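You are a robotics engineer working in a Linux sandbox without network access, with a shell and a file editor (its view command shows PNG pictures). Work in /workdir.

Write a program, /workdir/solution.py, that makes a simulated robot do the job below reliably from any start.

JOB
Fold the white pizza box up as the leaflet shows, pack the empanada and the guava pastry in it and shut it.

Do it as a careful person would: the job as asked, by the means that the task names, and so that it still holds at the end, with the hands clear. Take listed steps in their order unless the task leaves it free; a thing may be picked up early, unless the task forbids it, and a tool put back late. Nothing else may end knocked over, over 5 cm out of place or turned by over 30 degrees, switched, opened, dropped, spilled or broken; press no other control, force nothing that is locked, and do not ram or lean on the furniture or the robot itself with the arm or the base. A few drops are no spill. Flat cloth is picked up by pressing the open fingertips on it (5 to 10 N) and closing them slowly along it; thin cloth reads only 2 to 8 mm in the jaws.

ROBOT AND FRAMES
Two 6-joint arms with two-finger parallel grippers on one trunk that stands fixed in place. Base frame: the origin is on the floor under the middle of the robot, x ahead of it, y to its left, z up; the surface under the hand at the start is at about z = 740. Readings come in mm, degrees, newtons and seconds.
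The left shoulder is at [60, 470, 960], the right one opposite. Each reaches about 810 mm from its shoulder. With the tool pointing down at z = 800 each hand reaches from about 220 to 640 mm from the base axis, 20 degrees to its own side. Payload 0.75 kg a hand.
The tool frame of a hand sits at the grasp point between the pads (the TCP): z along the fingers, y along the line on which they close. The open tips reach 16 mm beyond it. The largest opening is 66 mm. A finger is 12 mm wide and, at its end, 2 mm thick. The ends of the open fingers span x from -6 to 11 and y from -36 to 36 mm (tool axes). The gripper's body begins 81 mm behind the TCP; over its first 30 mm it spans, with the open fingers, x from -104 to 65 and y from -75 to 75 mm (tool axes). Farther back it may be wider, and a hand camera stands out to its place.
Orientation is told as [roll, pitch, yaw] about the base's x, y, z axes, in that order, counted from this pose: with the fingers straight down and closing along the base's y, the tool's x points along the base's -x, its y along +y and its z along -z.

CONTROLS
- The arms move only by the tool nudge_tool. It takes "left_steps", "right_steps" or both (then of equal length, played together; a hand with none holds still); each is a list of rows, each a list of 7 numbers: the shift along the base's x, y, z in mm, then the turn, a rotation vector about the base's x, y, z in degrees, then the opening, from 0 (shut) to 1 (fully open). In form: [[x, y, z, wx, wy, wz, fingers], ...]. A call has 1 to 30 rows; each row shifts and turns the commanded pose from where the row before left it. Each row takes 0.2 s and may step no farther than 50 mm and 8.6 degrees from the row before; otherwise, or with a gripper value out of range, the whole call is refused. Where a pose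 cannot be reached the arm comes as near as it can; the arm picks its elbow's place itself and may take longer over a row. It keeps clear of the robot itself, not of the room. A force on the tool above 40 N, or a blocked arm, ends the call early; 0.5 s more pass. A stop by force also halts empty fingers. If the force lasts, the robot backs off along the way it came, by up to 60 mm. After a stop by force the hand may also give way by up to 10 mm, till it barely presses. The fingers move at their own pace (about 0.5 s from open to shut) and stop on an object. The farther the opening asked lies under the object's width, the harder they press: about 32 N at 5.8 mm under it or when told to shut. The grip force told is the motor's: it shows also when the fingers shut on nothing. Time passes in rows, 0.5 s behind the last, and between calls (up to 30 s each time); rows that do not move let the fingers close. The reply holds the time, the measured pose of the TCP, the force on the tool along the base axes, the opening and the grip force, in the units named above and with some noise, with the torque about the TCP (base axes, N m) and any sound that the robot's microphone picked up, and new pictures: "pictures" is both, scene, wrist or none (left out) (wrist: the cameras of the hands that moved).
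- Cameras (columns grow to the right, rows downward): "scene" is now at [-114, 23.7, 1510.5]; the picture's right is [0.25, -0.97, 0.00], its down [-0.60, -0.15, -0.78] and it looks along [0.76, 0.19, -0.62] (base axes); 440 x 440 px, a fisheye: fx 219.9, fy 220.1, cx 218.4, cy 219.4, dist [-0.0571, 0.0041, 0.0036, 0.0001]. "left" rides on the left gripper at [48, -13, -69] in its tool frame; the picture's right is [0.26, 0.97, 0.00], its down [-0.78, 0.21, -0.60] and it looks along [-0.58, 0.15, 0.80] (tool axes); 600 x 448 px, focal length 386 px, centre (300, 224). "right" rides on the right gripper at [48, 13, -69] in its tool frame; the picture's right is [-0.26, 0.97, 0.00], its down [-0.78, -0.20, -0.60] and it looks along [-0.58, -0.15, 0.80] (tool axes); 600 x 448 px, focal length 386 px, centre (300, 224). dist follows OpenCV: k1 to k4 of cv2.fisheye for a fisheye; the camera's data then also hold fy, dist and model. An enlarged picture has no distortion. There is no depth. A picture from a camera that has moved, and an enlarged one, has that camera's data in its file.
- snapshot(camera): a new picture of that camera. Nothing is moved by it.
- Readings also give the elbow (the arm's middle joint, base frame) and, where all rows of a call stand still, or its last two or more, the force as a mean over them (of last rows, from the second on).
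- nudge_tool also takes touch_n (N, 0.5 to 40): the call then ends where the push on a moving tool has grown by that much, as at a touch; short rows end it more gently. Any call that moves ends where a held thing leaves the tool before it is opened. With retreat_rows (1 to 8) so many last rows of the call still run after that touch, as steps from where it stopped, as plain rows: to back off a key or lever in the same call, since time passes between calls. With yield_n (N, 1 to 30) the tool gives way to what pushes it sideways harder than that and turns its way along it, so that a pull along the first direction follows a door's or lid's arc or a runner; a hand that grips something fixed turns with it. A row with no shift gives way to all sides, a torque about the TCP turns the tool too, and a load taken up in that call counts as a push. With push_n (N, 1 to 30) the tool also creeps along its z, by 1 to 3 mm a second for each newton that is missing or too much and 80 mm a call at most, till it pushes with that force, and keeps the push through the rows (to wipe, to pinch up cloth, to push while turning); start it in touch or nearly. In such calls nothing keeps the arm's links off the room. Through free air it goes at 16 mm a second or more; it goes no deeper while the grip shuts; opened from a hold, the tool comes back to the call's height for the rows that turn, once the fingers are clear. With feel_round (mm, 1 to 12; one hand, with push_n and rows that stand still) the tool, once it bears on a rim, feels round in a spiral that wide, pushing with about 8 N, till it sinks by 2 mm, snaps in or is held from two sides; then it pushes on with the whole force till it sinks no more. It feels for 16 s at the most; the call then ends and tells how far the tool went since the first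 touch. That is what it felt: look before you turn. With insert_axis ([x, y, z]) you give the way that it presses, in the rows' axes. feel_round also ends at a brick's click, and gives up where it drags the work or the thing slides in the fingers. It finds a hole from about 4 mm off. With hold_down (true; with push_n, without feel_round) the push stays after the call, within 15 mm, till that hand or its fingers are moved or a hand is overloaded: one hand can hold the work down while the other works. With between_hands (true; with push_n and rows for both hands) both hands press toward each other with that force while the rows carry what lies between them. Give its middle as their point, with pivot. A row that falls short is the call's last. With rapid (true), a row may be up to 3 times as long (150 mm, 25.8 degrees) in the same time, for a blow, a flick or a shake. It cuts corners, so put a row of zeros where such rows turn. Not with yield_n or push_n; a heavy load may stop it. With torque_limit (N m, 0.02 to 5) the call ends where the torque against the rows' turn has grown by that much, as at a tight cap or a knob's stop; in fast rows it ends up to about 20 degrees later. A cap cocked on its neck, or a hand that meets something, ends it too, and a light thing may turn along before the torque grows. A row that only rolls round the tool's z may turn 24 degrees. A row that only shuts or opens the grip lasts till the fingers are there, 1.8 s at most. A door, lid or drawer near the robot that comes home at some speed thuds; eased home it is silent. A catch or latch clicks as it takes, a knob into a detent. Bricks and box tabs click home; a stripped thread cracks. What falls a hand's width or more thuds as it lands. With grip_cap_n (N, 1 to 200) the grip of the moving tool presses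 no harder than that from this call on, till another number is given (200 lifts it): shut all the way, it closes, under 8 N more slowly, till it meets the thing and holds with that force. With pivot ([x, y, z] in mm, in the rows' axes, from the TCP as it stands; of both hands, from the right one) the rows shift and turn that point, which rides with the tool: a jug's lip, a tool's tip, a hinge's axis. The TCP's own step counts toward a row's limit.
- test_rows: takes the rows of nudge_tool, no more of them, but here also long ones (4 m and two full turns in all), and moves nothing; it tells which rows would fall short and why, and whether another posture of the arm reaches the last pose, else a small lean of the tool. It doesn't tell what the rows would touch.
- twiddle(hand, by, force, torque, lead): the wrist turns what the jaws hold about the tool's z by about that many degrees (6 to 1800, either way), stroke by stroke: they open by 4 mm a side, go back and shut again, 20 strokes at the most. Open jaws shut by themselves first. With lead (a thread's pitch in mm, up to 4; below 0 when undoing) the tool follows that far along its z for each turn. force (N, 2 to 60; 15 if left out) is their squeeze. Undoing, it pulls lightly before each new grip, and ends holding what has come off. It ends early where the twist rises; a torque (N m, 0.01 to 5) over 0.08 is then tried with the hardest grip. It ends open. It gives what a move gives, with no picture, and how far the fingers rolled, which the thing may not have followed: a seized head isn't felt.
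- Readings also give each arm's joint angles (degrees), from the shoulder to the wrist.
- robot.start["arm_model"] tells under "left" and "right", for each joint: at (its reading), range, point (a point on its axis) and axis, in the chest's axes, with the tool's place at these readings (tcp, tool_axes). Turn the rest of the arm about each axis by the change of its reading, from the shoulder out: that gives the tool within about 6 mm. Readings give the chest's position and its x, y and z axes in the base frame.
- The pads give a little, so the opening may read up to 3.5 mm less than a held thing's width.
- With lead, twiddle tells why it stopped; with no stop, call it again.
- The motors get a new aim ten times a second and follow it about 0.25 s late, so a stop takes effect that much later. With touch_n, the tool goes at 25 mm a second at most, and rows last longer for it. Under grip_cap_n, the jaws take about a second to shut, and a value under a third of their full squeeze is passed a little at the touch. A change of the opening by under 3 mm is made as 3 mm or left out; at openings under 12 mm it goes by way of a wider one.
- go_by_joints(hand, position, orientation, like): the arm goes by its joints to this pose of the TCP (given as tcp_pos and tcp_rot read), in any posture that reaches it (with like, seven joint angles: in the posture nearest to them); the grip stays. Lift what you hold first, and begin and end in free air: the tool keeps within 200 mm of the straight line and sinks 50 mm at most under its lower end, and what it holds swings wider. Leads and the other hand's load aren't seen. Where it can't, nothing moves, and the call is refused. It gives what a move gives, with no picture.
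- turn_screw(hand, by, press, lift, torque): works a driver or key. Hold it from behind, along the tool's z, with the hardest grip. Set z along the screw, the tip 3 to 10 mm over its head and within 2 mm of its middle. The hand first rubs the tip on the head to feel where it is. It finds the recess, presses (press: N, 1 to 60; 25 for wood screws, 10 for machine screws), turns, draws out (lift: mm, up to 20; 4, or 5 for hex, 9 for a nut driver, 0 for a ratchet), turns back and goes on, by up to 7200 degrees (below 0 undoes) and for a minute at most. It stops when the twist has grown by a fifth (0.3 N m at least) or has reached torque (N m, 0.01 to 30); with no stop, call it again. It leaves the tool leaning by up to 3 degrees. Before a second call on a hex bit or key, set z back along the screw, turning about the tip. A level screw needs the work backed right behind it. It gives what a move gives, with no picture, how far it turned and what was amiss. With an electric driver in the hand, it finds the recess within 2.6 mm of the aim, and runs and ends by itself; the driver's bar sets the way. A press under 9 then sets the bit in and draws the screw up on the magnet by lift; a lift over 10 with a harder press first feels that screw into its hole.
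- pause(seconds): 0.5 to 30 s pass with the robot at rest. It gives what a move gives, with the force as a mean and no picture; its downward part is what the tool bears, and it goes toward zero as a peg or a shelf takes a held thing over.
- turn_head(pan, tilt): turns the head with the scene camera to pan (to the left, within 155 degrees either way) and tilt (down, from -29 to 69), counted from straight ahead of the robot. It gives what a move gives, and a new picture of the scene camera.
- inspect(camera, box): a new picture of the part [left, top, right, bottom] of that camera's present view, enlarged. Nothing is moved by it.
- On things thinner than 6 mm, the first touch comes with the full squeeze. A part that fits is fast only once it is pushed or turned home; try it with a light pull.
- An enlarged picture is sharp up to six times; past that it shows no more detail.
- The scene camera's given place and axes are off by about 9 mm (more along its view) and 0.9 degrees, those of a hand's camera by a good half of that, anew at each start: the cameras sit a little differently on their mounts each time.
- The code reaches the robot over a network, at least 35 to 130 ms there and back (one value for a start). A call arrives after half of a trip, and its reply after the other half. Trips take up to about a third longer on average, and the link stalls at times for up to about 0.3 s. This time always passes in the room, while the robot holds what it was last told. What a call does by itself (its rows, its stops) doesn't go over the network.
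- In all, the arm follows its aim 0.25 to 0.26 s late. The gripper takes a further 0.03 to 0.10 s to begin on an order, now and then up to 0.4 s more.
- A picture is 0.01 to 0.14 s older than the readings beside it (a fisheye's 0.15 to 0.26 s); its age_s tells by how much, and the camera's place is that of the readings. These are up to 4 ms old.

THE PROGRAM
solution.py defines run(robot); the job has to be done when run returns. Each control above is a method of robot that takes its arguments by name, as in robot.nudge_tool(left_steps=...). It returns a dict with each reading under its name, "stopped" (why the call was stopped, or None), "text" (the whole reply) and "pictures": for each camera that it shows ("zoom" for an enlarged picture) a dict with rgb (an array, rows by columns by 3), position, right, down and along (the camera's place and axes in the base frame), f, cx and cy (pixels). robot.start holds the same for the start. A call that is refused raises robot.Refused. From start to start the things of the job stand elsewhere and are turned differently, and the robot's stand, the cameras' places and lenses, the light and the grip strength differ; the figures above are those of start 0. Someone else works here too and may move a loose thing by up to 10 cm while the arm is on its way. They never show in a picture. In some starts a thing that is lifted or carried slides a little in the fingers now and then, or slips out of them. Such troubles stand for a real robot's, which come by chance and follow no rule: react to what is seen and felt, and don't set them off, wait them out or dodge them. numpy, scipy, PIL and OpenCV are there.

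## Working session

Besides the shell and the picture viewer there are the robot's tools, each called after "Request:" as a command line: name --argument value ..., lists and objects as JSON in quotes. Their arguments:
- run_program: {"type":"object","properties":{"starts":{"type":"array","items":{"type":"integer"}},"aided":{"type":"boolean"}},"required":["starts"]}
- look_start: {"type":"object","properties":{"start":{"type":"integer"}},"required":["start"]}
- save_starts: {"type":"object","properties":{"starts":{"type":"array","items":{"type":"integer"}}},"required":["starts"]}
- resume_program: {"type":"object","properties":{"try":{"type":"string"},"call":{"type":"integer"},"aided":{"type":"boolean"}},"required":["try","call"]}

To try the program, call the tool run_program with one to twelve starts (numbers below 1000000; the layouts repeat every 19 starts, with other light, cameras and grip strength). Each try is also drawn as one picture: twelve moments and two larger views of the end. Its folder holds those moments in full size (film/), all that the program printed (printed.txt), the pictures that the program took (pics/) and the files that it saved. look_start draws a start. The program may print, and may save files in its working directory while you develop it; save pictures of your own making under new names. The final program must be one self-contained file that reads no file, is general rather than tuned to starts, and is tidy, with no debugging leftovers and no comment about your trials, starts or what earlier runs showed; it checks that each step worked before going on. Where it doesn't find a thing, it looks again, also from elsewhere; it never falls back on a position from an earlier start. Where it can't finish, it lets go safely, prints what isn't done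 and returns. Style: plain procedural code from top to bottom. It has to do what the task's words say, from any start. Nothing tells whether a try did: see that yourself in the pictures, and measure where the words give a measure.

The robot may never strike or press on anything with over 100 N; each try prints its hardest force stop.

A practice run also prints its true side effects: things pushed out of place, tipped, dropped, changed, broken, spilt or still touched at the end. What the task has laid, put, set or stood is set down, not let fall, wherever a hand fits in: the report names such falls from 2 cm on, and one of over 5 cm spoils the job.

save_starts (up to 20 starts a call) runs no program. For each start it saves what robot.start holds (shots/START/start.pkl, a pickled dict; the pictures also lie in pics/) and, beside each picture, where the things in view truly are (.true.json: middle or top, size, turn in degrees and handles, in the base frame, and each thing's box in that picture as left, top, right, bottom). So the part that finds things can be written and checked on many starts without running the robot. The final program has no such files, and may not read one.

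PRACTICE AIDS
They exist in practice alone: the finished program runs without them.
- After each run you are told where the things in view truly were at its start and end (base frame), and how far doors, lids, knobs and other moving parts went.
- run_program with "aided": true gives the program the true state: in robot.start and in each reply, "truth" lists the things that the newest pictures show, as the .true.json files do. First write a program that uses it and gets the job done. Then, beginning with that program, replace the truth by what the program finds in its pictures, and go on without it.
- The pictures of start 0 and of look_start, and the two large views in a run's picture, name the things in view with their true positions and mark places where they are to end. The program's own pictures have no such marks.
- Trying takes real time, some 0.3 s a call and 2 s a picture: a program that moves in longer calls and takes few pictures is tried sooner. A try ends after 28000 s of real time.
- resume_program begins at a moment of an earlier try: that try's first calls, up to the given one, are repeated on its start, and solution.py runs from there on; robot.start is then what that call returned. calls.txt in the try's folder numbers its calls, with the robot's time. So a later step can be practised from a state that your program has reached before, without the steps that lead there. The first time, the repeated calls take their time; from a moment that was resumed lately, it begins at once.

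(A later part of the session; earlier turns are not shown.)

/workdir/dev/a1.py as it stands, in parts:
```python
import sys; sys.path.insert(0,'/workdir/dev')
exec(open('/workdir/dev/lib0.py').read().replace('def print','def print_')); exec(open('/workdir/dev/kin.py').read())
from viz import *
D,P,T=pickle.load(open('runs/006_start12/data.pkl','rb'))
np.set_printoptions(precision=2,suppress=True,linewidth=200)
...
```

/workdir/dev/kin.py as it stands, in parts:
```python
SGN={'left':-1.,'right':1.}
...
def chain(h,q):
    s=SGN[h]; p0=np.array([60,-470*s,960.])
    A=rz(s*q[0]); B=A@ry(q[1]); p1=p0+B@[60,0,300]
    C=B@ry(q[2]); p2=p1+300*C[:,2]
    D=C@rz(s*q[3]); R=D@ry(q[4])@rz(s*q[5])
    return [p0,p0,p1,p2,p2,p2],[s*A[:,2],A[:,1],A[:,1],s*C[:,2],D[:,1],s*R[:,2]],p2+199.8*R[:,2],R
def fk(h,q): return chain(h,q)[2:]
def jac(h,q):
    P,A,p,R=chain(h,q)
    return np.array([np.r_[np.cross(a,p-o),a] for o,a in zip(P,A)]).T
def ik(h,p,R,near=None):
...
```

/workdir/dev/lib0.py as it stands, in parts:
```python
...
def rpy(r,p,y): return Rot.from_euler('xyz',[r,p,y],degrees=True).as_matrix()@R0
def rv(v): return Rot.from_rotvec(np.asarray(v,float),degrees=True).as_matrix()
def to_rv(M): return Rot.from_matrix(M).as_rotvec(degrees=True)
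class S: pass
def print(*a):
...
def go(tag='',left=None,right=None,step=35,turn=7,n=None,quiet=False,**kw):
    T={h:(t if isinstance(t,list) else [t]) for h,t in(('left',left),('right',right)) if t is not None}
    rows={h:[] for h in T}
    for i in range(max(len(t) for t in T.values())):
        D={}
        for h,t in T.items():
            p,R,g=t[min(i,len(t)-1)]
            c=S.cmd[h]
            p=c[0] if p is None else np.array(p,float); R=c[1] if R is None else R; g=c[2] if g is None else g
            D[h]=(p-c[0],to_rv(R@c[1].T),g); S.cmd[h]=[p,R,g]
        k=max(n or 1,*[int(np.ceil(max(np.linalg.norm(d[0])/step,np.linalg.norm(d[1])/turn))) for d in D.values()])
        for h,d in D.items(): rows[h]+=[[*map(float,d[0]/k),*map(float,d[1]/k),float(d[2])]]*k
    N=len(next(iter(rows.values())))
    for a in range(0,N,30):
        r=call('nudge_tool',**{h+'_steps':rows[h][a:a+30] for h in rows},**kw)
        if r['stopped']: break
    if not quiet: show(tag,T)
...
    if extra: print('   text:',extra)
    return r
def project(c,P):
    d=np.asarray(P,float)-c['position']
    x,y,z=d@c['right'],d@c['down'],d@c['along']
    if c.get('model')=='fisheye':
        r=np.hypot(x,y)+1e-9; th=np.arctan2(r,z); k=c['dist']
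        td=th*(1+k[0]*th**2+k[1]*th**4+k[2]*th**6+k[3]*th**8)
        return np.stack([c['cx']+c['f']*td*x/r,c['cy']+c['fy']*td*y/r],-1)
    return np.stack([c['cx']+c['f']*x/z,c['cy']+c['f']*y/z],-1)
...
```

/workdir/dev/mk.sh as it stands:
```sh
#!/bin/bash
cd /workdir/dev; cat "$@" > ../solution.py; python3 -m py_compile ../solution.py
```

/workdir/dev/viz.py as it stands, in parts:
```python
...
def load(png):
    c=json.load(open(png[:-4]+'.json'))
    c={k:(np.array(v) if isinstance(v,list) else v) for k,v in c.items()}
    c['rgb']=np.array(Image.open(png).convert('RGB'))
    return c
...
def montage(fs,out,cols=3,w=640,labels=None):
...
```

View /workdir/pics/m.png

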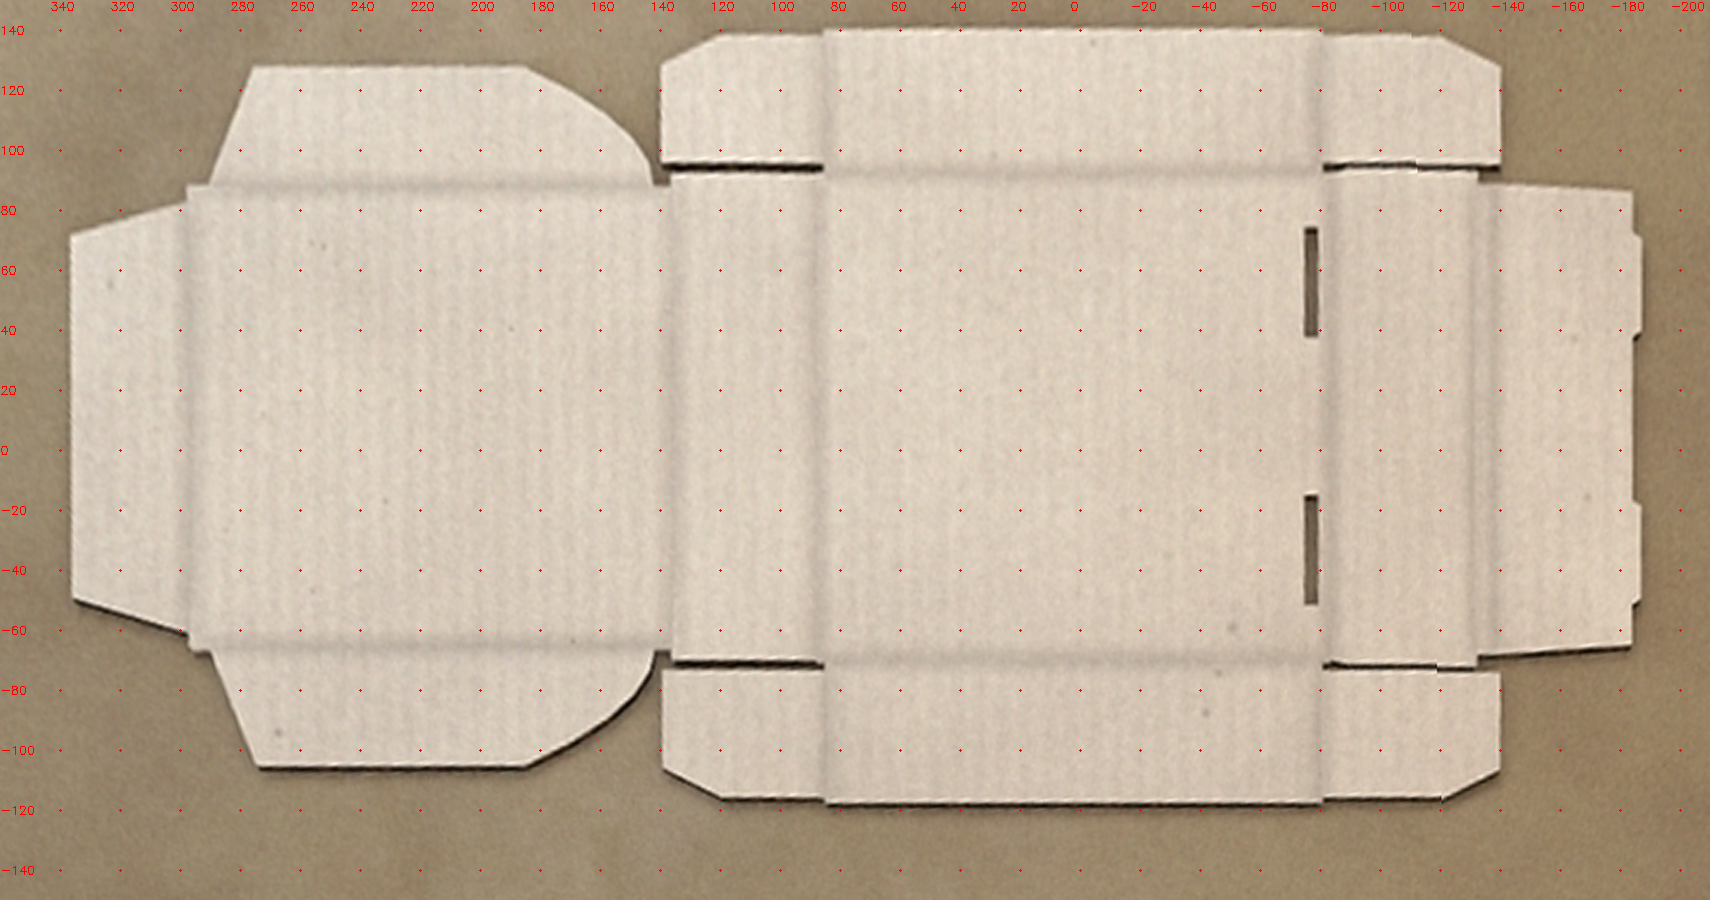

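```bash
cd /workdir; cat > dev/a2.py <<'E'
import sys; sys.path.insert(0,'/workdir/dev')
exec(open('/workdir/dev/lib0.py').read().replace('def print','def print_')); exec(open('/workdir/dev/kin.py').read())
from viz import *
from scipy.optimize import least_squares
D,P,T=pickle.load(open('runs/006_start12/data.pkl','rb'))
np.set_printoptions(precision=2,suppress=True,linewidth=200)
print(set(l for d in D for l in d['text'].split('\n') if not l.startswith(('left_','right_','t:','chest','head','left joints','right joints'))))
ims=[]
for h,rng in (('left',range(1,112)),('right',range(113,224))):
    Q=np.array([D[i][h]['q'] for i in rng]); dq=np.array([D[i][h]['q']-D[i-1][h]['q'] for i in rng])
    C=[fk(h,D[i][h]['cmd']) for i in rng]
    G=np.array([jac(h,q)[2]/1000 for q in Q])
    def err(x): return np.array([ik(h,p+x[:3],R@rv(x[3:6])) for p,R in C])-Q
    m=abs(dq)>.25
    def res(x): return np.r_[((err(x)-np.sign(dq)*(x[6:12]+x[13:19]*abs(G))-x[12]*G)*m).ravel(),x[13:19]*.01]
    x=least_squares(res,np.zeros(19),loss='soft_l1',f_scale=.2).x
    E=err(x)
    print(h,'offset',x[:6],'dead',x[6:12],'grav',x[12],x[13:],'res',np.sqrt((res(x)[:-6].reshape(-1,6)**2).sum(0)/m.sum(0)))
    tau=np.array([jac(h,D[i][h]['q']).T@np.r_[np.array(D[i][h]['F'])/1000,D[i][h]['T']] for i in rng])
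    for j in range(6):
        k=np.polyfit(E[:,j],tau[:,j],1); print('  ',j,k, np.std(tau[:,j]-np.polyval(k,E[:,j])).round(2))
        im=np.full((300,300,3),255,np.uint8); cv2.line(im,(150,0),(150,300),(200,200,200)); 
        for y in range(0,300,50): cv2.line(im,(0,y),(300,y),(200,200,200))
        for a,b in zip(dq[:,j],E[:,j]): cv2.circle(im,(int(150+np.arcsinh(a*2)*28),int(150-b*50)),2,(255,0,0),-1)
        ims.append(im)
montage(ims,'pics/m.png',6,300)
E
python3 dev/a2.py
```

```text
set()
left offset [ 0.73 -1.65 11.8   1.46 -0.7  -0.09] dead [0.2  0.65 0.51 0.16 0.17 0.2 ] grav 2.078539424857935 [-0.    0.61 -0.25  1.79  1.69  0.  ] res [0.15 0.27 0.34 0.19 0.26 0.27]
   0 [-0.68  0.1 ] 0.51
   1 [-0.53 -0.03] 0.95
   2 [-3.58 -1.64] 1.37
   3 [-0.17 -0.01] 0.26
   4 [0.79 0.1 ] 1.25
   5 [-0.04  0.  ] 0.04
right offset [ 1.78  1.28  3.74 -0.32 -0.76 -0.03] dead [0.14 0.73 0.64 0.24 0.31 0.22] grav 2.239963309953373 [-0.    0.54 -0.3  -0.38 -0.5   0.  ] res [0.14 0.31 0.37 0.26 0.31 0.28]
   0 [-0.62  0.07] 0.54
   1 [-0.37  0.11] 1.13
   2 [-3.65 -1.77] 1.45
   3 [ 0.01 -0.01] 0.29
   4 [0.97 0.15] 1.49
   5 [-0.01  0.  ] 0.04
```

View /workdir/pics/m.png

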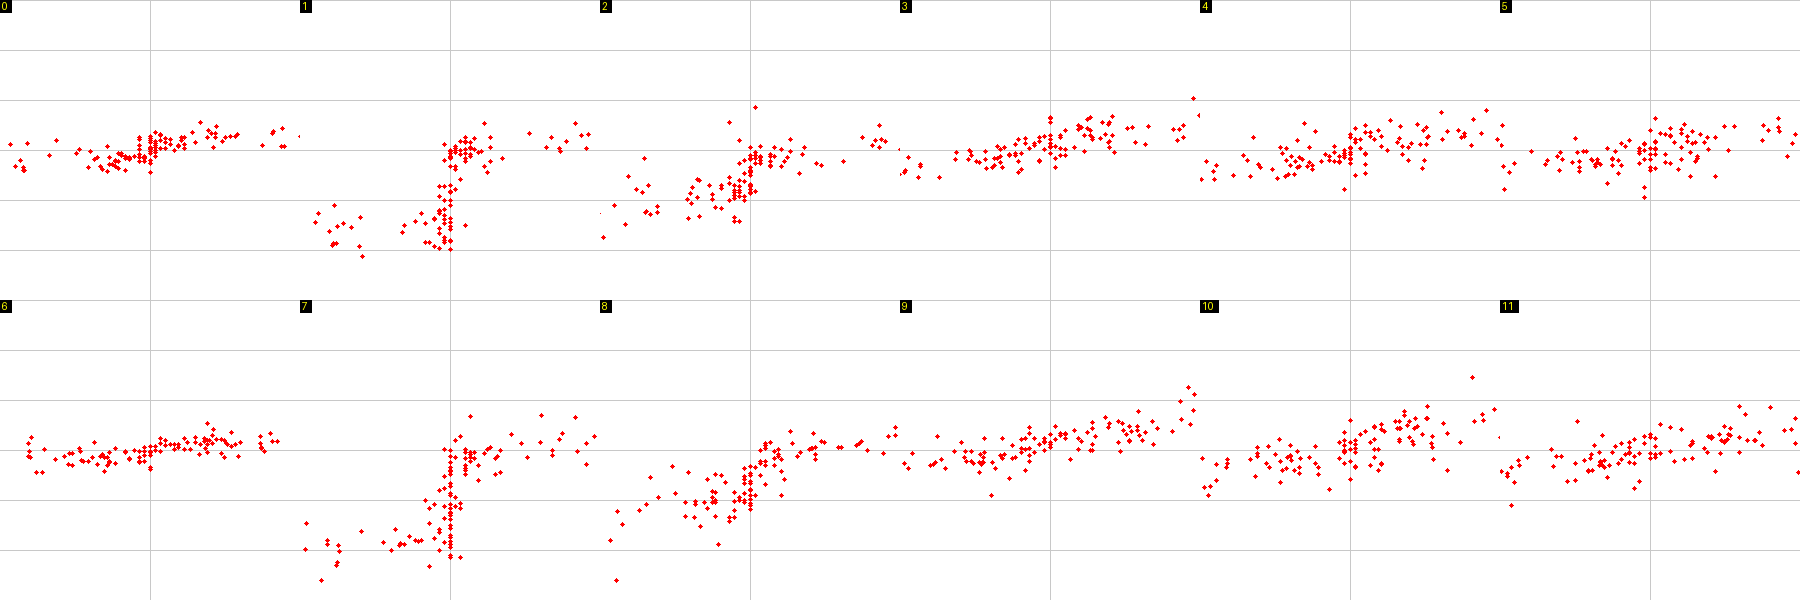

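```bash
cd /workdir; cat > dev/a3.py <<'E'
import sys; sys.path.insert(0,'/workdir/dev')
exec(open('/workdir/dev/lib0.py').read().replace('def print','def print_')); exec(open('/workdir/dev/kin.py').read())
from viz import *
from scipy.optimize import least_squares
from scipy.ndimage import map_coordinates
np.set_printoptions(precision=2,suppress=True,linewidth=200)
HALF=[(61,334.5),(72.5,296),(77.5,295.5),(77.5,288),(116.5,273),(116.5,183),(110,170),(101,156.5),(91,146),(85,141.5),(77.5,140),(77.5,134),(81,134),(81,84),(84.5,84),(84.5,138),(117,138),(127.3,118),(127.3,83.5),(129,83.5),(129,-83),(127.3,-83),(127,-123),(116.5,-142),(84.5,-142),(84.5,-83),(82,-83),(82,-134.5),(78.5,-134.5),(75.5,-186),(61.5,-186),(60,-189),(29,-189),(27.5,-186)]
OUT=np.array(HALF+[(-u,v) for u,v in HALF[::-1]])
SL=np.array([(26.5,-77),(26.5,-81.5),(63,-81.5),(63,-77)])
def samples(poly,step=4):
    P=[];N=[]
    for a,b in zip(poly,np.roll(poly,-1,0)):
        L=np.linalg.norm(b-a)
        if L<8: continue
        t=(b-a)/L
        for s in np.arange(2.5,L-2,step): P.append(a+t*s); N.append([t[1],-t[0]])
    return np.array(P),np.array(N)
parts=[samples(OUT),samples(SL),samples(SL[::-1]*[-1,1])]
P2=np.vstack([p[0] for p in parts]); N2=np.vstack([p[1] for p in parts])
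fine=(abs(abs(P2[:,0])-83)<3)&(abs(P2[:,1])<139)|(np.arange(len(P2))>=len(parts[0][0]))
def moved(c,x):
    d=dict(c); R=rv(x[3:]); d['position']=c['position']+x[:3]
    for k in('right','down','along'): d[k]=R@c[k]
    return d
def fit(c,c0,B,x=None):
    X=c0+np.c_[P2,0*P2[:,0]]@B.T; Nn=np.c_[N2,0*P2[:,0]]@B.T; Tt=np.cross(Nn,[0,0,1])
    im=cv2.GaussianBlur(c['rgb'][...,2].astype(np.float32),(0,0),.8)
    dark=cv2.dilate(cv2.morphologyEx((c['rgb'].max(2)<np.percentile(c['rgb'].max(2),90)*.33).astype(np.uint8),cv2.MORPH_OPEN,np.ones((13,13))),np.ones((7,7)))
    x=np.zeros(6) if x is None else x
    for w in (45,35,25,16,10,6,4,3,3):
        d=moved(c,x); uv=project(d,X); t=project(d,X+Tt)-uv; n=np.c_[t[:,1],-t[:,0]]; n/=np.linalg.norm(n,axis=1)[:,None]
        n*=np.sign(((project(d,X+Nn)-uv)*n).sum(1))[:,None]
        s=np.arange(-w-2,w+2.1,.5); Q=uv[:,None]+n[:,None]*s[None,:,None]
        v=map_coordinates(im,[Q[...,1],Q[...,0]],order=1,cval=np.nan); bad=map_coordinates(dark,[Q[...,1],Q[...,0]],order=0,cval=1)>0
        g=(v[:,4:]-v[:,:-4]); g[bad[:,4:]|bad[:,:-4]|np.isnan(g)]=0; s=s[2:-2]
        k=(g*np.exp(-.5*(s/w)**2)).argmax(1); gm=g[np.arange(len(k)),k]
        ok=(gm>12)&~bad[:,len(s)//2+2]&((X-d['position'])@d['along']>30)&(~fine|(w<7))
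        k=np.clip(k,1,len(s)-2); i=np.arange(len(k)); den=g[i,k-1]-2*g[i,k]+g[i,k+1]
        off=s[k]+np.clip(.25*(g[i,k-1]-g[i,k+1])/np.minimum(den,-1e-6),-.5,.5)
        tgt=uv+n*off[:,None]
        def res(y): return np.r_[((project(moved(c,y),X[ok])-tgt[ok])*n[ok]).sum(1),y[:3]/30*w**.5,y[3:]/8*w**.5]
        r=least_squares(res,x,loss='cauchy',f_scale=max(.7,w/6)); x=r.x
    e=res(x)[:-6]; cov=np.linalg.inv(r.jac.T@r.jac)
    return x,(abs(e)<1.5).sum(),ok.sum(),np.sqrt(np.diag(cov)),(ok,tgt,n,X)
if __name__=='__main__':
    D,P,T=pickle.load(open('runs/006_start12/data.pkl','rb'))
    c0=np.array([401,3,742.7]);B=rv([0,0,-3.2])
    R=[];ims=[]
    for i,d in enumerate(D):
        for h,c in (d['pics'] or {}).items():
            x,good,n,sd,obs=fit(c,c0,B)
            R.append((i,h,x,good,n,sd,obs))
            im=c['rgb'].copy(); cv2.polylines(im,[project(moved(c,x),c0+np.c_[OUT,0*OUT[:,0]]@B.T).astype(np.int32)],True,(255,0,0),2); ims.append(im)
            p,Rt=fk(h,d[h]['q']); tipp=p+16*Rt[:,2]
            tip_true=c['position']+x[:3]+rv(x[3:])@(tipp-c['position'])
            if i%8==0: print(i,h[0],good,n,'tip',tip_true-tipp,'rot',x[3:],'tool',Rt.T@x[3:],'sd',sd[:3].max().round(2))
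    pickle.dump(R,open('dev/fit12.pkl','wb'))
E
python3 dev/a3.py
```

```text
0 l 155 159 tip [ 1.65 -4.82 -6.55] rot [ 1.05 -1.54  1.5 ] tool [-1.14 -1.8  -1.09] sd 0.87
8 l 401 402 tip [ -2.1  -11.49   0.13] rot [-0.49 -1.87  0.57] tool [-1.93 -0.16 -0.54] sd 0.53
16 l 278 278 tip [ -1.87 -10.94  -2.17] rot [-0.8  -1.81  0.7 ] tool [-1.69 -0.85 -0.9 ] sd 0.38
24 l 247 247 tip [ 1.49 -8.6  -4.23] rot [ 0.79 -1.86  1.33] tool [-1.93 -0.98 -1.1 ] sd 0.54
32 l 237 237 tip [ 1.77 -1.75 -6.37] rot [ 1.76 -0.77  1.08] tool [-1.5  -1.38 -0.82] sd 0.54
40 l 235 235 tip [ 0.22 -9.84 -2.28] rot [-0.57 -1.78  0.89] tool [-1.28 -1.26 -1.03] sd 0.54
48 l 124 177 tip [ -3.46 -34.93  -2.68] rot [ 5.71 -2.59  9.77] tool [-6.58  4.2  -8.58] sd 2.8
56 l 92 134 tip [ -0.85 -23.62 -29.89] rot [ 1.3  -6.96  5.97] tool [-7.51 -2.49 -4.81] sd 2.92
64 l 334 334 tip [ -1.58 -10.76  -2.95] rot [-1.03 -1.67  0.78] tool [-1.54 -1.   -1.05] sd 0.47
72 l 292 299 tip [ 1.13 -7.96 -5.02] rot [ 0.4  -2.12  1.25] tool [-1.82 -1.11 -1.29] sd 0.65
80 l 219 219 tip [ 1.5  -0.88 -5.95] rot [ 1.61 -0.33  0.88] tool [-1.67 -0.75 -0.35] sd 0.34
88 l 275 275 tip [-0.26 -4.08 -4.28] rot [ 1.84 -0.71  1.13] tool [-2.05  0.2  -0.95] sd 0.39
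96 l 260 260 tip [-0.16 -7.27 -3.64] rot [ 0.62 -1.83  1.43] tool [-2.   -0.41 -1.27] sd 0.61
104 l 341 342 tip [ -1.85 -11.19  -2.16] rot [-1.17 -1.68  0.46] tool [-1.63 -1.01 -0.86] sd 0.52
112 r 414 414 tip [1.3  0.83 2.71] rot [-0.51 -1.58  1.71] tool [ 0.81  0.25 -2.23] sd 0.62
120 r 268 270 tip [-1.66  1.57  1.06] rot [ 0.35 -1.15  1.8 ] tool [ 0.21 -0.7  -2.04] sd 0.42
128 r 244 245 tip [0.24 1.92 0.81] rot [ 0.44 -1.13  1.63] tool [ 0.64 -0.48 -1.87] sd 1.13
136 r 372 375 tip [0.19 3.01 2.52] rot [-0.11 -1.29  1.88] tool [ 0.79  0.16 -2.14] sd 0.46
144 r 335 342 tip [-0.72  3.96  1.81] rot [-0.04 -0.8   2.11] tool [ 0.52 -0.55 -2.13] sd 0.42
152 r 336 343 tip [0.34 4.08 2.66] rot [ 0.1  -0.97  1.97] tool [ 0.73 -0.25 -2.06] sd 0.31
160 r 254 254 tip [-0.76  2.07  1.38] rot [ 0.28 -1.24  1.84] tool [ 0.79 -0.41 -2.05] sd 0.43
168 r 289 293 tip [0.28 3.29 2.43] rot [ 0.05 -1.    1.95] tool [ 0.48 -0.51 -2.07] sd 0.41
176 r 316 326 tip [-0.34  2.82  2.8 ] rot [ 0.03 -1.35  1.94] tool [ 0.67 -0.33 -2.24] sd 0.53
184 r 298 298 tip [0.34 3.08 1.87] rot [ 0.06 -1.06  1.91] tool [ 0.52 -0.5  -2.07] sd 0.67
192 r 148 148 tip [-0.71  2.68  1.24] rot [ 0.56 -0.8   1.87] tool [ 0.97 -0.   -1.87] sd 0.92
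200 r 209 210 tip [0.31 0.61 0.9 ] rot [-0.01 -1.58  1.8 ] tool [ 0.27 -0.48 -2.33] sd 0.72
208 r 290 291 tip [0.51 3.44 2.22] rot [ 0.06 -0.95  2.01] tool [ 0.21 -0.54 -2.14] sd 0.64
216 r 192 197 tip [-0.52  2.66  2.28] rot [ 0.19 -0.93  1.86] tool [ 0.81 -0.19 -1.91] sd 0.57
```

```bash
cd /workdir; cat > dev/a4.py <<'E'
exec(open('/workdir/dev/a3.py').read().split("if __name__")[0])
D,P,T=pickle.load(open('runs/006_start12/data.pkl','rb'))
F=pickle.load(open('dev/fit12.pkl','rb'))
for h in SGN:
    M=[f for f in F if f[1]==h and f[3]>.95*f[4] and f[5][:3].max()<.7 and f[0] not in(0,112)]
    data=[]
    for i,_,x,good,n,sd,obs in M:
        c=D[i]['pics'][h]; q=D[i][h]['q']; p=np.array(D[i][h]['p']); R=rpy(*D[i][h]['rot'])
        d=moved(c,x)
        Rc=np.c_[c['right'],c['down'],c['along']]
        data.append((q,p,R,R.T@(c['position']-p),R.T@Rc,d['position'],rv(x[3:])@Rc,np.sign(q-D[i-1][h]['q'])*(abs(q-D[i-1][h]['q'])>.2)))
    print(h,len(data),'cam in tool',np.mean([d[3] for d in data],0),np.std([d[3] for d in data],0))
    def grav(q):
        Pp,A,p,R=chain(h,q); t=np.zeros(6)
        for m,o,k in((.8,(Pp[1]+Pp[2]*3)/4,2),(.7,(Pp[2]+Pp[3])/2,3),(.8,p+R@[-10,0,-110],6)):
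            for j in range(k): t[j]+=np.cross((o-Pp[j])/1000,[0,0,-9.81*m])@A[j]
        return t
    def res(x,use):
        out=[]
        for q,p,R,cp,cR,tp,tR,sg in data:
            g=grav(q)
            dq=x[:6]+use[0]*x[12:18]*g+use[1]*x[18:24]*sg+use[2]*x[24:30]*np.tanh(g/.03)
            t=jac(h,q)@np.radians(dq); p2=p+t[:3]; R2=rv(np.degrees(t[3:]))@R
            mp=p2+R2@(cp+x[6:9]); mR=R2@rv(x[9:12])@cR
            tipc=cR.T@(np.array([0,0,16.])-cp)
            out.append(np.r_[(mp+mR@tipc)-(tp+tR@tipc),to_rv(mR@tR.T)*3])
        return np.r_[np.ravel(out),x*.05]
    for use in((0,0,0),(1,0,0),(0,1,0),(0,0,1),(1,1,1)):
        x=least_squares(res,np.zeros(30),args=(use,)).x
        e=res(x,use)[:-30].reshape(-1,6)
        print(use,'rms',np.sqrt((e**2).mean(0))/[1,1,1,3,3,3],'off',x[:6],'cam',x[6:12]); 
        if any(use): print('      ',x[12:18],x[18:24],x[24:])
E
python3 dev/a4.py
```

```text
left 37 cam in tool [ 48.07 -12.46 -69.38] [0.24 0.21 0.19]
(0, 0, 0) rms [0.71 1.19 1.02 0.28 0.29 0.19] off [ 0.88 -0.57  0.85 -1.04 -1.75 -2.27] cam [-6.7  -5.32  3.3  -0.35 -0.11 -4.48]
(1, 0, 0) rms [0.68 1.22 0.88 0.29 0.18 0.15] off [ 0.89 -1.28  1.   -1.04 -1.8   3.18] cam [-5.5  -1.13  4.06 -0.23 -0.11  0.88]
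       [ 0.    0.09 -0.01  0.3   0.65 -4.54] [0. 0. 0. 0. 0. 0.] [0. 0. 0. 0. 0. 0.]
(0, 1, 0) rms [0.73 1.15 0.95 0.29 0.27 0.16] off [ 0.87 -0.59  0.87 -1.01 -1.76 -1.52] cam [-6.47 -4.75  3.34 -0.36 -0.1  -3.69]
       [-0.  0.  0. -0. -0.  0.] [-0.04  0.05  0.01 -0.08 -0.01 -0.08] [0. 0. 0. 0. 0. 0.]
(0, 0, 1) rms [0.71 1.22 0.99 0.28 0.25 0.16] off [ 0.91 -0.26  0.42 -1.15 -1.78 -4.25] cam [-7.39 -6.88  3.03 -0.31 -0.12 -6.6 ]
       [-0.  0.  0.  0. -0. -0.] [-0. -0. -0. -0.  0.  0.] [ 0.   -0.26  0.42 -0.05  0.05 -0.3 ]
(1, 1, 1) rms [0.65 1.13 0.88 0.3  0.19 0.14] off [ 0.89 -0.61  0.48 -1.03 -1.82  3.66] cam [-5.35 -0.77  3.94 -0.24 -0.11  1.39]
       [-0.    0.08  0.01  0.89  0.68 -6.88] [-0.04  0.01 -0.01 -0.07 -0.   -0.05] [-0.   -0.61  0.48 -0.15 -0.01  0.14]
right 41 cam in tool [ 47.08  12.57 -68.7 ] [0.2  0.34 0.22]
(0, 0, 0) rms [0.33 0.62 0.31 0.09 0.1  0.07] off [ 0.49  0.13 -0.19 -0.4  -0.46 -3.95] cam [-0.92  2.37 -2.33  0.32 -0.01  2.51]
(1, 0, 0) rms [0.32 0.54 0.24 0.1  0.08 0.07] off [ 0.5   0.12 -0.73 -0.42 -0.54 -1.81] cam [-0.47  0.72 -2.26  0.25  0.02  0.43]
       [-0.   -0.01  0.2   0.32  0.09 -0.69] [0. 0. 0. 0. 0. 0.] [0. 0. 0. 0. 0. 0.]
(0, 1, 0) rms [0.32 0.6  0.3  0.09 0.1  0.06] off [ 0.5   0.13 -0.19 -0.38 -0.47 -4.14] cam [-0.94  2.48 -2.36  0.33 -0.    2.7 ]
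       [ 0. -0.  0.  0.  0. -0.] [-0.01 -0.   -0.03 -0.03 -0.01 -0.01] [0. 0. 0. 0. 0. 0.]
(0, 0, 1) rms [0.33 0.62 0.31 0.09 0.09 0.07] off [ 0.5   0.06 -0.09 -0.4  -0.48 -2.75] cam [-0.63  1.38 -2.24  0.3  -0.02  1.35]
       [-0. -0.  0. -0. -0. -0.] [ 0. -0.  0. -0. -0. -0.] [ 0.    0.06 -0.09  0.03  0.04 -0.05]
(1, 1, 1) rms [0.32 0.53 0.25 0.09 0.08 0.06] off [ 0.5   0.07 -0.36 -0.42 -0.55 -1.78] cam [-0.42  0.7  -2.32  0.25  0.02  0.39]
       [-0.   -0.01  0.2   0.36 -0.21 -0.51] [-0.01 -0.   -0.01 -0.03 -0.   -0.01] [ 0.    0.07 -0.36 -0.02  0.05 -0.01]
```

```bash
cd /workdir; cat > dev/a5.py <<'E'
exec(open('/workdir/dev/a3.py').read().split("if __name__")[0])
D,P,T=pickle.load(open('runs/006_start12/data.pkl','rb'))
off={'left':[0.73,-1.65,11.8,1.46,-.7,-.09],'right':[1.78,1.28,3.74,-.32,-.76,-.03]}
for h,rng in (('left',range(1,112)),('right',range(113,224))):
    x=np.array(off[h]); Q=np.array([D[i][h]['q'] for i in rng]); C=[fk(h,D[i][h]['cmd']) for i in rng]
    E=np.array([ik(h,p+x[:3],R@rv(x[3:6])) for p,R in C])-Q
    J=np.array([jac(h,q) for q in Q]); J[:,:3]/=1000
    F=np.array([D[i][h]['F'] for i in rng]); Tq=np.array([D[i][h]['T'] for i in rng])
    tf=np.einsum('nij,ni->nj',J[:,:3],F); tt=np.einsum('nij,ni->nj',J[:,3:],Tq)
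    for j in range(6):
        A=np.c_[tf[:,j],tt[:,j],J[:,2,j],np.ones(len(Q))]
        k,*_=np.linalg.lstsq(A,E[:,j],rcond=None); print(h,j,k,np.std(E[:,j]-A@k).round(2),E[:,j].std().round(2),'tf sd',tf[:,j].std().round(2))
    print('T vs F',np.corrcoef(np.c_[F,Tq].T).round(2)[3:,:3])
    # force as least squares of joint torques
    def res(x):
        out=[]
        for Ji,e,f in zip(J,E,F):
            tau=-x[:6]*(e-x[6]*Ji[2]); out.append(np.linalg.lstsq(Ji[:3].T,tau,rcond=None)[0]-f)
        return np.ravel(out)
    r=least_squares(res,np.r_[np.ones(6),2]); print('ls3',r.x,np.sqrt(np.mean(r.fun**2)),F.std())
    def res(x):
        out=[]
        for Ji,e,f in zip(J,E,F):
            tau=-x[:6]*(e-x[6]*Ji[2]); out.append(np.linalg.solve(Ji.T,tau)[:3]-f)
        return np.ravel(out)
    r=least_squares(res,np.r_[np.ones(6),2]); print('ls6',r.x,np.sqrt(np.mean(r.fun**2)),F.std())
E
python3 dev/a5.py
```

```text
left 0 [-0.13 -0.54  0.    0.03] 0.22 0.23 tf sd 0.55
left 1 [-0.34 -1.63 -2.05 -1.39] 0.67 0.78 tf sd 1.09
left 2 [-0.18 -0.24 -0.58 -0.64] 0.3 0.5 tf sd 2.31
left 3 [ 0.06 -2.87  2.72  0.02] 0.22 0.32 tf sd 0.26
left 4 [ 0.02 -1.04  1.09 -0.02] 0.24 0.32 tf sd 1.31
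left 5 [ 0.   -2.   -0.   -0.01] 0.31 0.32 tf sd 0.0
T vs F [[ 0.24 -0.34  0.16]
 [ 0.25 -0.23  0.26]
 [-0.01 -0.09 -0.29]]
ls3 [0.9  1.49 4.25 0.88 2.08 1.   1.66] 2.629186527142654 4.3971284610148285
ls6 [ 0.58  1.63  1.53  0.06 -0.23 -0.06  1.45] 2.1759674751346685 4.3971284610148285
right 0 [-0.08 -0.15  0.   -0.01] 0.19 0.19 tf sd 0.6
right 1 [-0.22 -1.32 -3.21 -2.19] 0.75 0.84 tf sd 1.22
right 2 [-0.19 -0.15  2.03  0.04] 0.33 0.6 tf sd 2.71
right 3 [ 0.1  -2.7   3.28 -0.01] 0.27 0.36 tf sd 0.3
right 4 [ 0.03 -1.15  2.19  0.04] 0.27 0.42 tf sd 1.61
right 5 [-0.   -0.72 -0.   -0.02] 0.34 0.34 tf sd 0.0
T vs F [[-0.29 -0.32 -0.09]
 [ 0.36  0.3   0.11]
 [ 0.31  0.19  0.12]]
ls3 [ 0.26  1.31  4.7   0.83  1.24 -5.39  1.58] 2.971898803437315 5.153281041694105
ls6 [ 0.94  1.37  1.32  0.82 -0.79 -0.51  1.52] 2.819314537801634 5.153281041694105
```

```bash
cd /workdir; cat > dev/core.py <<'E'
import pickle
import numpy as np
import cv2
from scipy.ndimage import map_coordinates
from scipy.optimize import least_squares
from scipy.spatial.transform import Rotation
np.set_printoptions(precision=1,suppress=True,linewidth=200)
def log(*a):
    with open('log.txt','a') as f: f.write(' '.join(map(str,a))+'\n')
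SIDE={'left':-1.,'right':1.}
DOWN=np.diag([-1.,1,-1])
def rv(v): return Rotation.from_rotvec(np.asarray(v,float),degrees=True).as_matrix()
def to_rv(M): return Rotation.from_matrix(M).as_rotvec(degrees=True)
def rz(a):
    c,s=np.cos(np.radians(a)),np.sin(np.radians(a)); return np.array([[c,-s,0],[s,c,0],[0,0,1]])
def ry(a):
    c,s=np.cos(np.radians(a)),np.sin(np.radians(a)); return np.array([[c,0,s],[0,1,0],[-s,0,c]])
def rx(a):
    c,s=np.cos(np.radians(a)),np.sin(np.radians(a)); return np.array([[1,0,0],[0,c,-s],[0,s,c]])
def chain(h,q):
    s=SIDE[h]; p0=np.array([60,-470*s,960.])
    A=rz(s*q[0]); B=A@ry(q[1]); p1=p0+B@[60,0,300]
    C=B@ry(q[2]); p2=p1+300*C[:,2]
    D=C@rz(s*q[3]); R=D@ry(q[4])@rz(s*q[5])
    return [p0,p0,p1,p2,p2,p2],[s*A[:,2],A[:,1],A[:,1],s*C[:,2],D[:,1],s*R[:,2]],p2+200*R[:,2],R
def fk(h,q): return chain(h,q)[2:]
def jac(h,q):
    P,A,p,R=chain(h,q)
    return np.array([np.r_[np.cross(a,p-o),a] for o,a in zip(P,A)]).T
def reach(h,p,R): return np.linalg.norm(p-200*R[:,2]-[60,-470*SIDE[h],960])
def ik(h,p,R):
    s=SIDE[h]; w=p-200*R[:,2]-[60,-470*s,960]
    r=np.hypot(w[0],w[1]); d=min(np.linalg.norm(w),605.9); L=np.hypot(60,300)
    q1=np.degrees(np.arctan2(w[1],w[0]))
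    q2=np.degrees(np.arctan2(r,w[2])-np.arccos((L*L+d*d-9e4)/(2*L*d)))-11.3099
    q3=191.3099-np.degrees(np.arccos((L*L+9e4-d*d)/(600*L)))
    M=(rz(q1)@ry(q2+q3)).T@R
    return np.array([s*q1,q2,q3,*np.degrees([s*np.arctan2(M[1,2],M[0,2]),np.arccos(np.clip(M[2,2],-1,1)),s*np.arctan2(M[2,1],-M[2,0])])])
class S: pass
class Arm: pass
DEAD=np.array([.18,.93,.55,.25,.3,.22])
def read_pose(r,h): return np.array(r[h+'_tcp_pos'],float),Rotation.from_euler('xyz',r[h+'_tcp_rot'],degrees=True).as_matrix()@DOWN
def call(name,**kw):
    r=getattr(S.robot,name)(**kw); S.n+=1
    if 'left_tcp_pos' in r:
        S.r=r
        for h,a in S.arm.items(): a.q=ik(h,*read_pose(r,h))
    return r
def init(robot):
    S.robot=robot; S.r=robot.start; S.n=0; S.arm={h:Arm() for h in SIDE}
    for h,a in S.arm.items():
        a.q=ik(h,*read_pose(S.r,h)); a.off=np.zeros(6); a.trim=np.zeros(6); a.dirn=np.zeros(6); a.grip=1.; a.push=np.zeros(3)
def save(name):
    pickle.dump({k:(v if k!='arm' else {h:vars(a) for h,a in v.items()}) for k,v in vars(S).items() if not k.startswith('_') and k not in('robot','r')},open(f'state_{name}.pkl','wb')); log('SAVED',name,'call',S.n)
def restore(robot,path):
    S.robot=robot; S.r=robot.start
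    for k,v in pickle.load(open(path,'rb')).items():
        if k=='arm':
            S.arm={h:Arm() for h in v}
            for h in v: vars(S.arm[h]).update(v[h])
        else: setattr(S,k,v)
def pose(h): return fk(h,S.arm[h].q+S.arm[h].off)
def jump(h,p,R):
    a=S.arm[h]; a.cmd=fk(h,ik(h,np.array(p,float),R)-a.off); a.goal=(np.array(p,float),R); a.push=np.zeros(3)
    r=call('go_by_joints',hand=h,position=[float(x) for x in a.cmd[0]],orientation=[float(x) for x in Rotation.from_matrix(a.cmd[1]@DOWN).as_euler('xyz',degrees=True)],like=[float(x) for x in np.insert(ik(h,*a.cmd),2,0)])
    show('jump',[h])
def show(tag,hs):
    for h in hs:
        a=S.arm[h]; p,R=pose(h); t=p+R@a.tip if hasattr(a,'tip') else p; g=a.goal[0]+a.goal[1]@a.tip if hasattr(a,'tip') else a.goal[0]
        log(S.n,tag,h[0],'at',S.B.T@(t-S.c),'err',S.B.T@(t-g),'F',S.B.T@np.array(S.r[h+'_wrist_force']),'w',S.r[h+'_grip_width'],'reach %.0f'%reach(h,p,R),S.r['stopped'] or '')
def go(tag='',left=None,right=None,step=25,turn=6,n=1,**kw):
    """targets: (tcp position, axes, grip, push offset[, point in the tool that goes straight])"""
    T={h:(t if isinstance(t,list) else [t]) for h,t in(('left',left),('right',right)) if t is not None}
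    way={h:[] for h in T}; last={h:(*S.arm[h].goal,S.arm[h].grip,S.arm[h].push) for h in T}
    for i in range(max(len(t) for t in T.values())):
        k=n; nxt={}
        for h,t in T.items():
            p,R,g,push,tp=nxt[h]=t[min(i,len(t)-1)]
            p0,R0=last[h][:2]; S.arm[h].tip=tp
            k=max(k,int(np.ceil(max(np.linalg.norm(p+R@tp-p0-R0@tp)/step,np.linalg.norm(to_rv(R@R0.T))/turn)-1e-6)))
        for h,(p,R,g,push,tp) in nxt.items():
            p0,R0,g0,push0=last[h]; w=to_rv(R@R0.T)
            for f in np.arange(1,k+1)/k:
                Rf=rv(w*f)@R0
                way[h].append(((p0+R0@tp)*(1-f)+(p+R@tp)*f-Rf@tp,Rf,g,push0*(1-f)+push*f))
            last[h]=(p,R,g,push)
    rows={}
    for h,w in way.items():
        a=S.arm[h]; rows[h]=[]; q0=a.q+a.off if not a.push.any() else ik(h,*a.goal)
        for p,R,g,push in w:
            q=ik(h,p,R); a.dirn=np.clip(a.dirn*.6+(q-q0)/.12,-1,1); q0=q
            qc=ik(h,p+push,R)-a.off+a.trim+DEAD*a.dirn+.0021*jac(h,q)[2]
            pc,Rc=fk(h,qc)
            rows[h].append([*map(float,pc-a.cmd[0]),*map(float,to_rv(Rc@a.cmd[1].T)),float(g)]); a.cmd=(pc,Rc)
        a.goal=(p,R); a.grip=g; a.push=push
    N=len(rows[h]); pics=kw.pop('pictures','none')
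    for i in range(0,N,30):
        r=call('nudge_tool',**{h+'_steps':rows[h][i:i+30] for h in rows},pictures=pics if i+30>=N else 'none',**kw)
        extra=[l for l in r['text'].split('\n') if not l.startswith(('left_','right_','t:','chest','head','left joints','right joints'))]
        if extra: log('   text:',extra)
        if r['stopped']: break
    if tag: show(tag,T)
    if pics!='none': angles(r)
    return r
def project(c,P):
    d=np.asarray(P,float)-c['position']
    x,y,z=d@c['right'],d@c['down'],d@c['along']
    if c.get('model')=='fisheye':
        r=np.hypot(x,y)+1e-9; th=np.arctan2(r,z); k=c['dist']
        td=th*(1+k[0]*th**2+k[1]*th**4+k[2]*th**6+k[3]*th**8)
        return np.stack([c['cx']+c['f']*td*x/r,c['cy']+c['fy']*td*y/r],-1)
    z=np.maximum(z,1.)
    return np.stack([c['cx']+c['f']*x/z,c['cy']+c['f']*y/z],-1)
def head(pan,tilt): S.scene=call('turn_head',pan=pan,tilt=tilt)['pictures']['scene']
def zoom(P,half=36):
    u,v=project(S.scene,P)
    r=call('inspect',camera='scene',box=[int(u-half),int(v-half),int(u+half),int(v+half)])
    angles(r)
    return r['pictures']['zoom']
def snap(h):
    r=call('snapshot',camera=h); angles(r); return r['pictures'][h]
SHORT={'left side':'LS','right side':'RS','left back ear':'LBE','right back ear':'RBE','left front ear':'LFE','right front ear':'RFE','back wall':'BW','front wall':'FW','wall top':'WT','inner wall':'IW','lid':'LID','lid flap':'FLAP','left lid wing':'LW','right lid wing':'RW'}
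def things(r): return {x['name']:x for x in r.get('truth') or []}
def angles(r):
    T=things(r); b=T.get('white pizza box')
    if T: log('     >',S.n,'box',b and (b['centre'],b['yaw'],b['tilt']),' '.join(f"{k}={T[m]['now']:.0f}" if m in T else k+'?' for n,k in SHORT.items() for m in ['white pizza box '+n] if m not in T or abs(T[m]['now'])>.5))
def W(u,v,z): return S.c+S.B@np.array([u,v,z],float)
def aim(lean,toward,roll):
    """the fingers lean by `lean` degrees toward the bearing `toward` in the box frame; roll is the hand's yaw before leaning"""
    return S.B@rv(rz(toward)@[0,-lean,0])@rz(roll)@DOWN
def at(P,R,g=0,side=0,push=(0,0,0)):
    tp=np.array([2.5,side*33*g,16.])
    return (W(*P)-R@tp,R,g,S.B@np.array(push,float),tp)
E
cat > dev/e4.py <<'E'
def run(robot):
    init(robot); S.c=np.array([401,3,740.]); S.B=rz(-3.2)
    S.arm['right'].off=np.array([.49,.13,-.19,-.4,-.46,-1.5]); S.arm['left'].off=np.array([.88,-.57,.85,-1.04,-1.75,2])
    head(20,55)
    RR=aim(30,90,90)
    jump('left',*at((0,350,150),aim(20,-90,0))[:2]); jump('right',*at((0,0,120),RR)[:2])
    go('pre',right=at((0,60,20),RR,1))
    go('hold',right=[at((0,60,4),RR,1),at((0,60,4),RR,1,push=(0,0,-12))],step=8)
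    save('a')
    for lean,u in ((50,0),(30,0)):
        RL=aim(lean,-90,0)
        go('pre',left=at((u,348,25),RL,1,1))
        go('low',left=at((u,348,6),RL,1,1),step=8)
        go('dn',left=at((u,346,0),RL,1,1,push=(0,0,-3)),step=3,pictures='wrist')
        for v in (338,332,326):
            go('v%d'%v,left=at((u,v,0),RL,1,1,push=(0,0,-2)),step=3,pictures='wrist')
        for v,z in ((326,4),(324,10),(315,20),(300,28)):
            go('z%d'%z,left=at((u,v,z),RL,1,1),step=3,pictures='wrist')
        zoom(W(0,300,20))
        go('back',left=[at((u,330,28),RL,1,1),at((u,360,40),RL,1,1)],pictures='wrist')
        if things(S.r)['white pizza box lid flap']['now']>5: break
E
dev/mk.sh core.py e4.py
```

```text
(no output)
```

Request:
run_program --starts '[12]' --aided true

```text
start 12: the program ran to its end; ended at 35 s after 29 calls; force stops 1, the hardest at 43 N; side effects: takeout is still touched; picture: runs/007_start12/film.png
truly, at the start (base frame, mm): white pizza box middle [401.0, 3.0, 741.0], turned -3.0 degrees; empanada middle [391.0, -322.0, 755.0], turned -77.0 degrees; white pizza box inside top [401.0, 4.0, 743.0], turned -3.0 degrees; guava pastry middle [490.0, -311.0, 755.0], turned -87.0 degrees; white pizza box left side middle [295.0, 9.0, 741.0], turned to 0.0 degrees (shut 90.0, open 0.0); white pizza box left front ear middle [289.0, -104.0, 741.0], turned to -0.0 degrees (shut 90.0, open 0.0); white pizza box left back ear middle [302.0, 119.0, 741.0], turned to 0.0 degrees (shut 90.0, open 0.0); white pizza box front wall middle [394.0, -108.0, 741.0], turned to -0.0 degrees (shut 90.0, open 0.0); small baking sheet middle [441.0, -317.0, 744.0], turned -83.0 degrees; white pizza box wall top middle [393.0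, -135.0, 741.0], turned to -0.0 degrees (shut 90.0, open 0.0); white pizza box back wall middle [407.0, 113.0, 741.0], turned to -0.0 degrees (shut 90.0, open 0.0); white pizza box inner wall middle [391.0, -162.0, 741.0], turned to 0.0 degrees (shut 90.0, open 0.0); white pizza box right side middle [506.0, -4.0, 741.0], turned to 0.0 degrees (shut 90.0, open 0.0); white pizza box right front ear middle [500.0, -116.0, 741.0], turned to -0.0 degrees (shut 90.0, open 0.0); white pizza box left lid wing middle [318.0, 227.0, 741.0], turned to 0.0 degrees (shut 90.0, open 0.0); white pizza box right back ear middle [513.0, 106.0, 741.0], turned to 0.0 degrees (shut 90.0, open 0.0)
truly, at the end (base frame, mm): white pizza box middle [404.0, -2.0, 741.0], turned -5.0 degrees; empanada middle [391.0, -322.0, 755.0], turned -77.0 degrees; guava pastry middle [490.0, -311.0, 755.0], turned -87.0 degrees; white pizza box back wall middle [413.0, 108.0, 742.0], turned to 0.1 degrees (shut 90.0, open 0.0); white pizza box lid flap middle [429.0, 314.0, 742.0], turned to -0.5 degrees (shut 90.0, open 0.0); white pizza box right back ear middle [518.0, 99.0, 742.0], turned to 0.0 degrees (shut 90.0, open 0.0); white pizza box left back ear middle [308.0, 116.0, 742.0], turned to 0.1 degrees (shut 90.0, open 0.0); white pizza box right side middle [510.0, -11.0, 742.0], turned to 0.1 degrees (shut 90.0, open 0.0); white pizza box left side middle [299.0, 6.0, 742.0], turned to 0.1 degrees (shut 90.0, open 0.0); white pizza box lid middle [421.0, 213.0, 742.0], turned to -0.0 degrees (shut 90.0, open 0.0); white pizza box front wall middle [396.0, -113.0, 742.0], turned to 0.4 degrees (shut 90.0, open 0.0); white pizza box right lid wing middle [517.0, 209.0, 742.0], turned to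 -0.0 degrees (shut 90.0, open 0.0); white pizza box left lid wing middle [326.0, 224.0, 742.0], turned to 0.0 degrees (shut 90.0, open 0.0); white pizza box wall top middle [394.0, -140.0, 742.0], turned to -0.0 degrees (shut 90.0, open 0.0); white pizza box right front ear middle [501.0, -123.0, 742.0], turned to -0.0 degrees (shut 90.0, open 0.0); white pizza box left front ear middle [290.0, -106.0, 742.0], turned to -0.0 degrees (shut 90.0, open 0.0)
truly, parts that move: white pizza box left side turns from 90 (shut) to 0 (open) degrees: 0 at the start, 0 to 0.1 on the way, 0.1 at the end; white pizza box left front ear turns from 90 (shut) to 0 (open) degrees: -0 at the start, -0 to -0 on the way, -0 at the end; white pizza box left back ear turns from 90 (shut) to 0 (open) degrees: 0 at the start, 0 to 0.1 on the way, 0.1 at the end; white pizza box front wall turns from 90 (shut) to 0 (open) degrees: -0 at the start, -0 to 0.4 on the way, 0.4 at the end; white pizza box wall top turns from 90 (shut) to 0 (open) degrees: -0 at the start, -0 to -0 on the way, -0 at the end; white pizza box back wall turns from 90 (shut) to 0 (open) degrees: -0 at the start, -0 to 0.2 on the way, 0.1 at the end; white pizza box inner wall turns from 90 (shut) to 0 (open) degrees: 0 at the start, 0 to 0 on the way, 0 at the end; white pizza box right side turns from 90 (shut) to 0 (open) degrees: 0 at the start, 0 to 0.1 on the way, 0.1 at the end
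```

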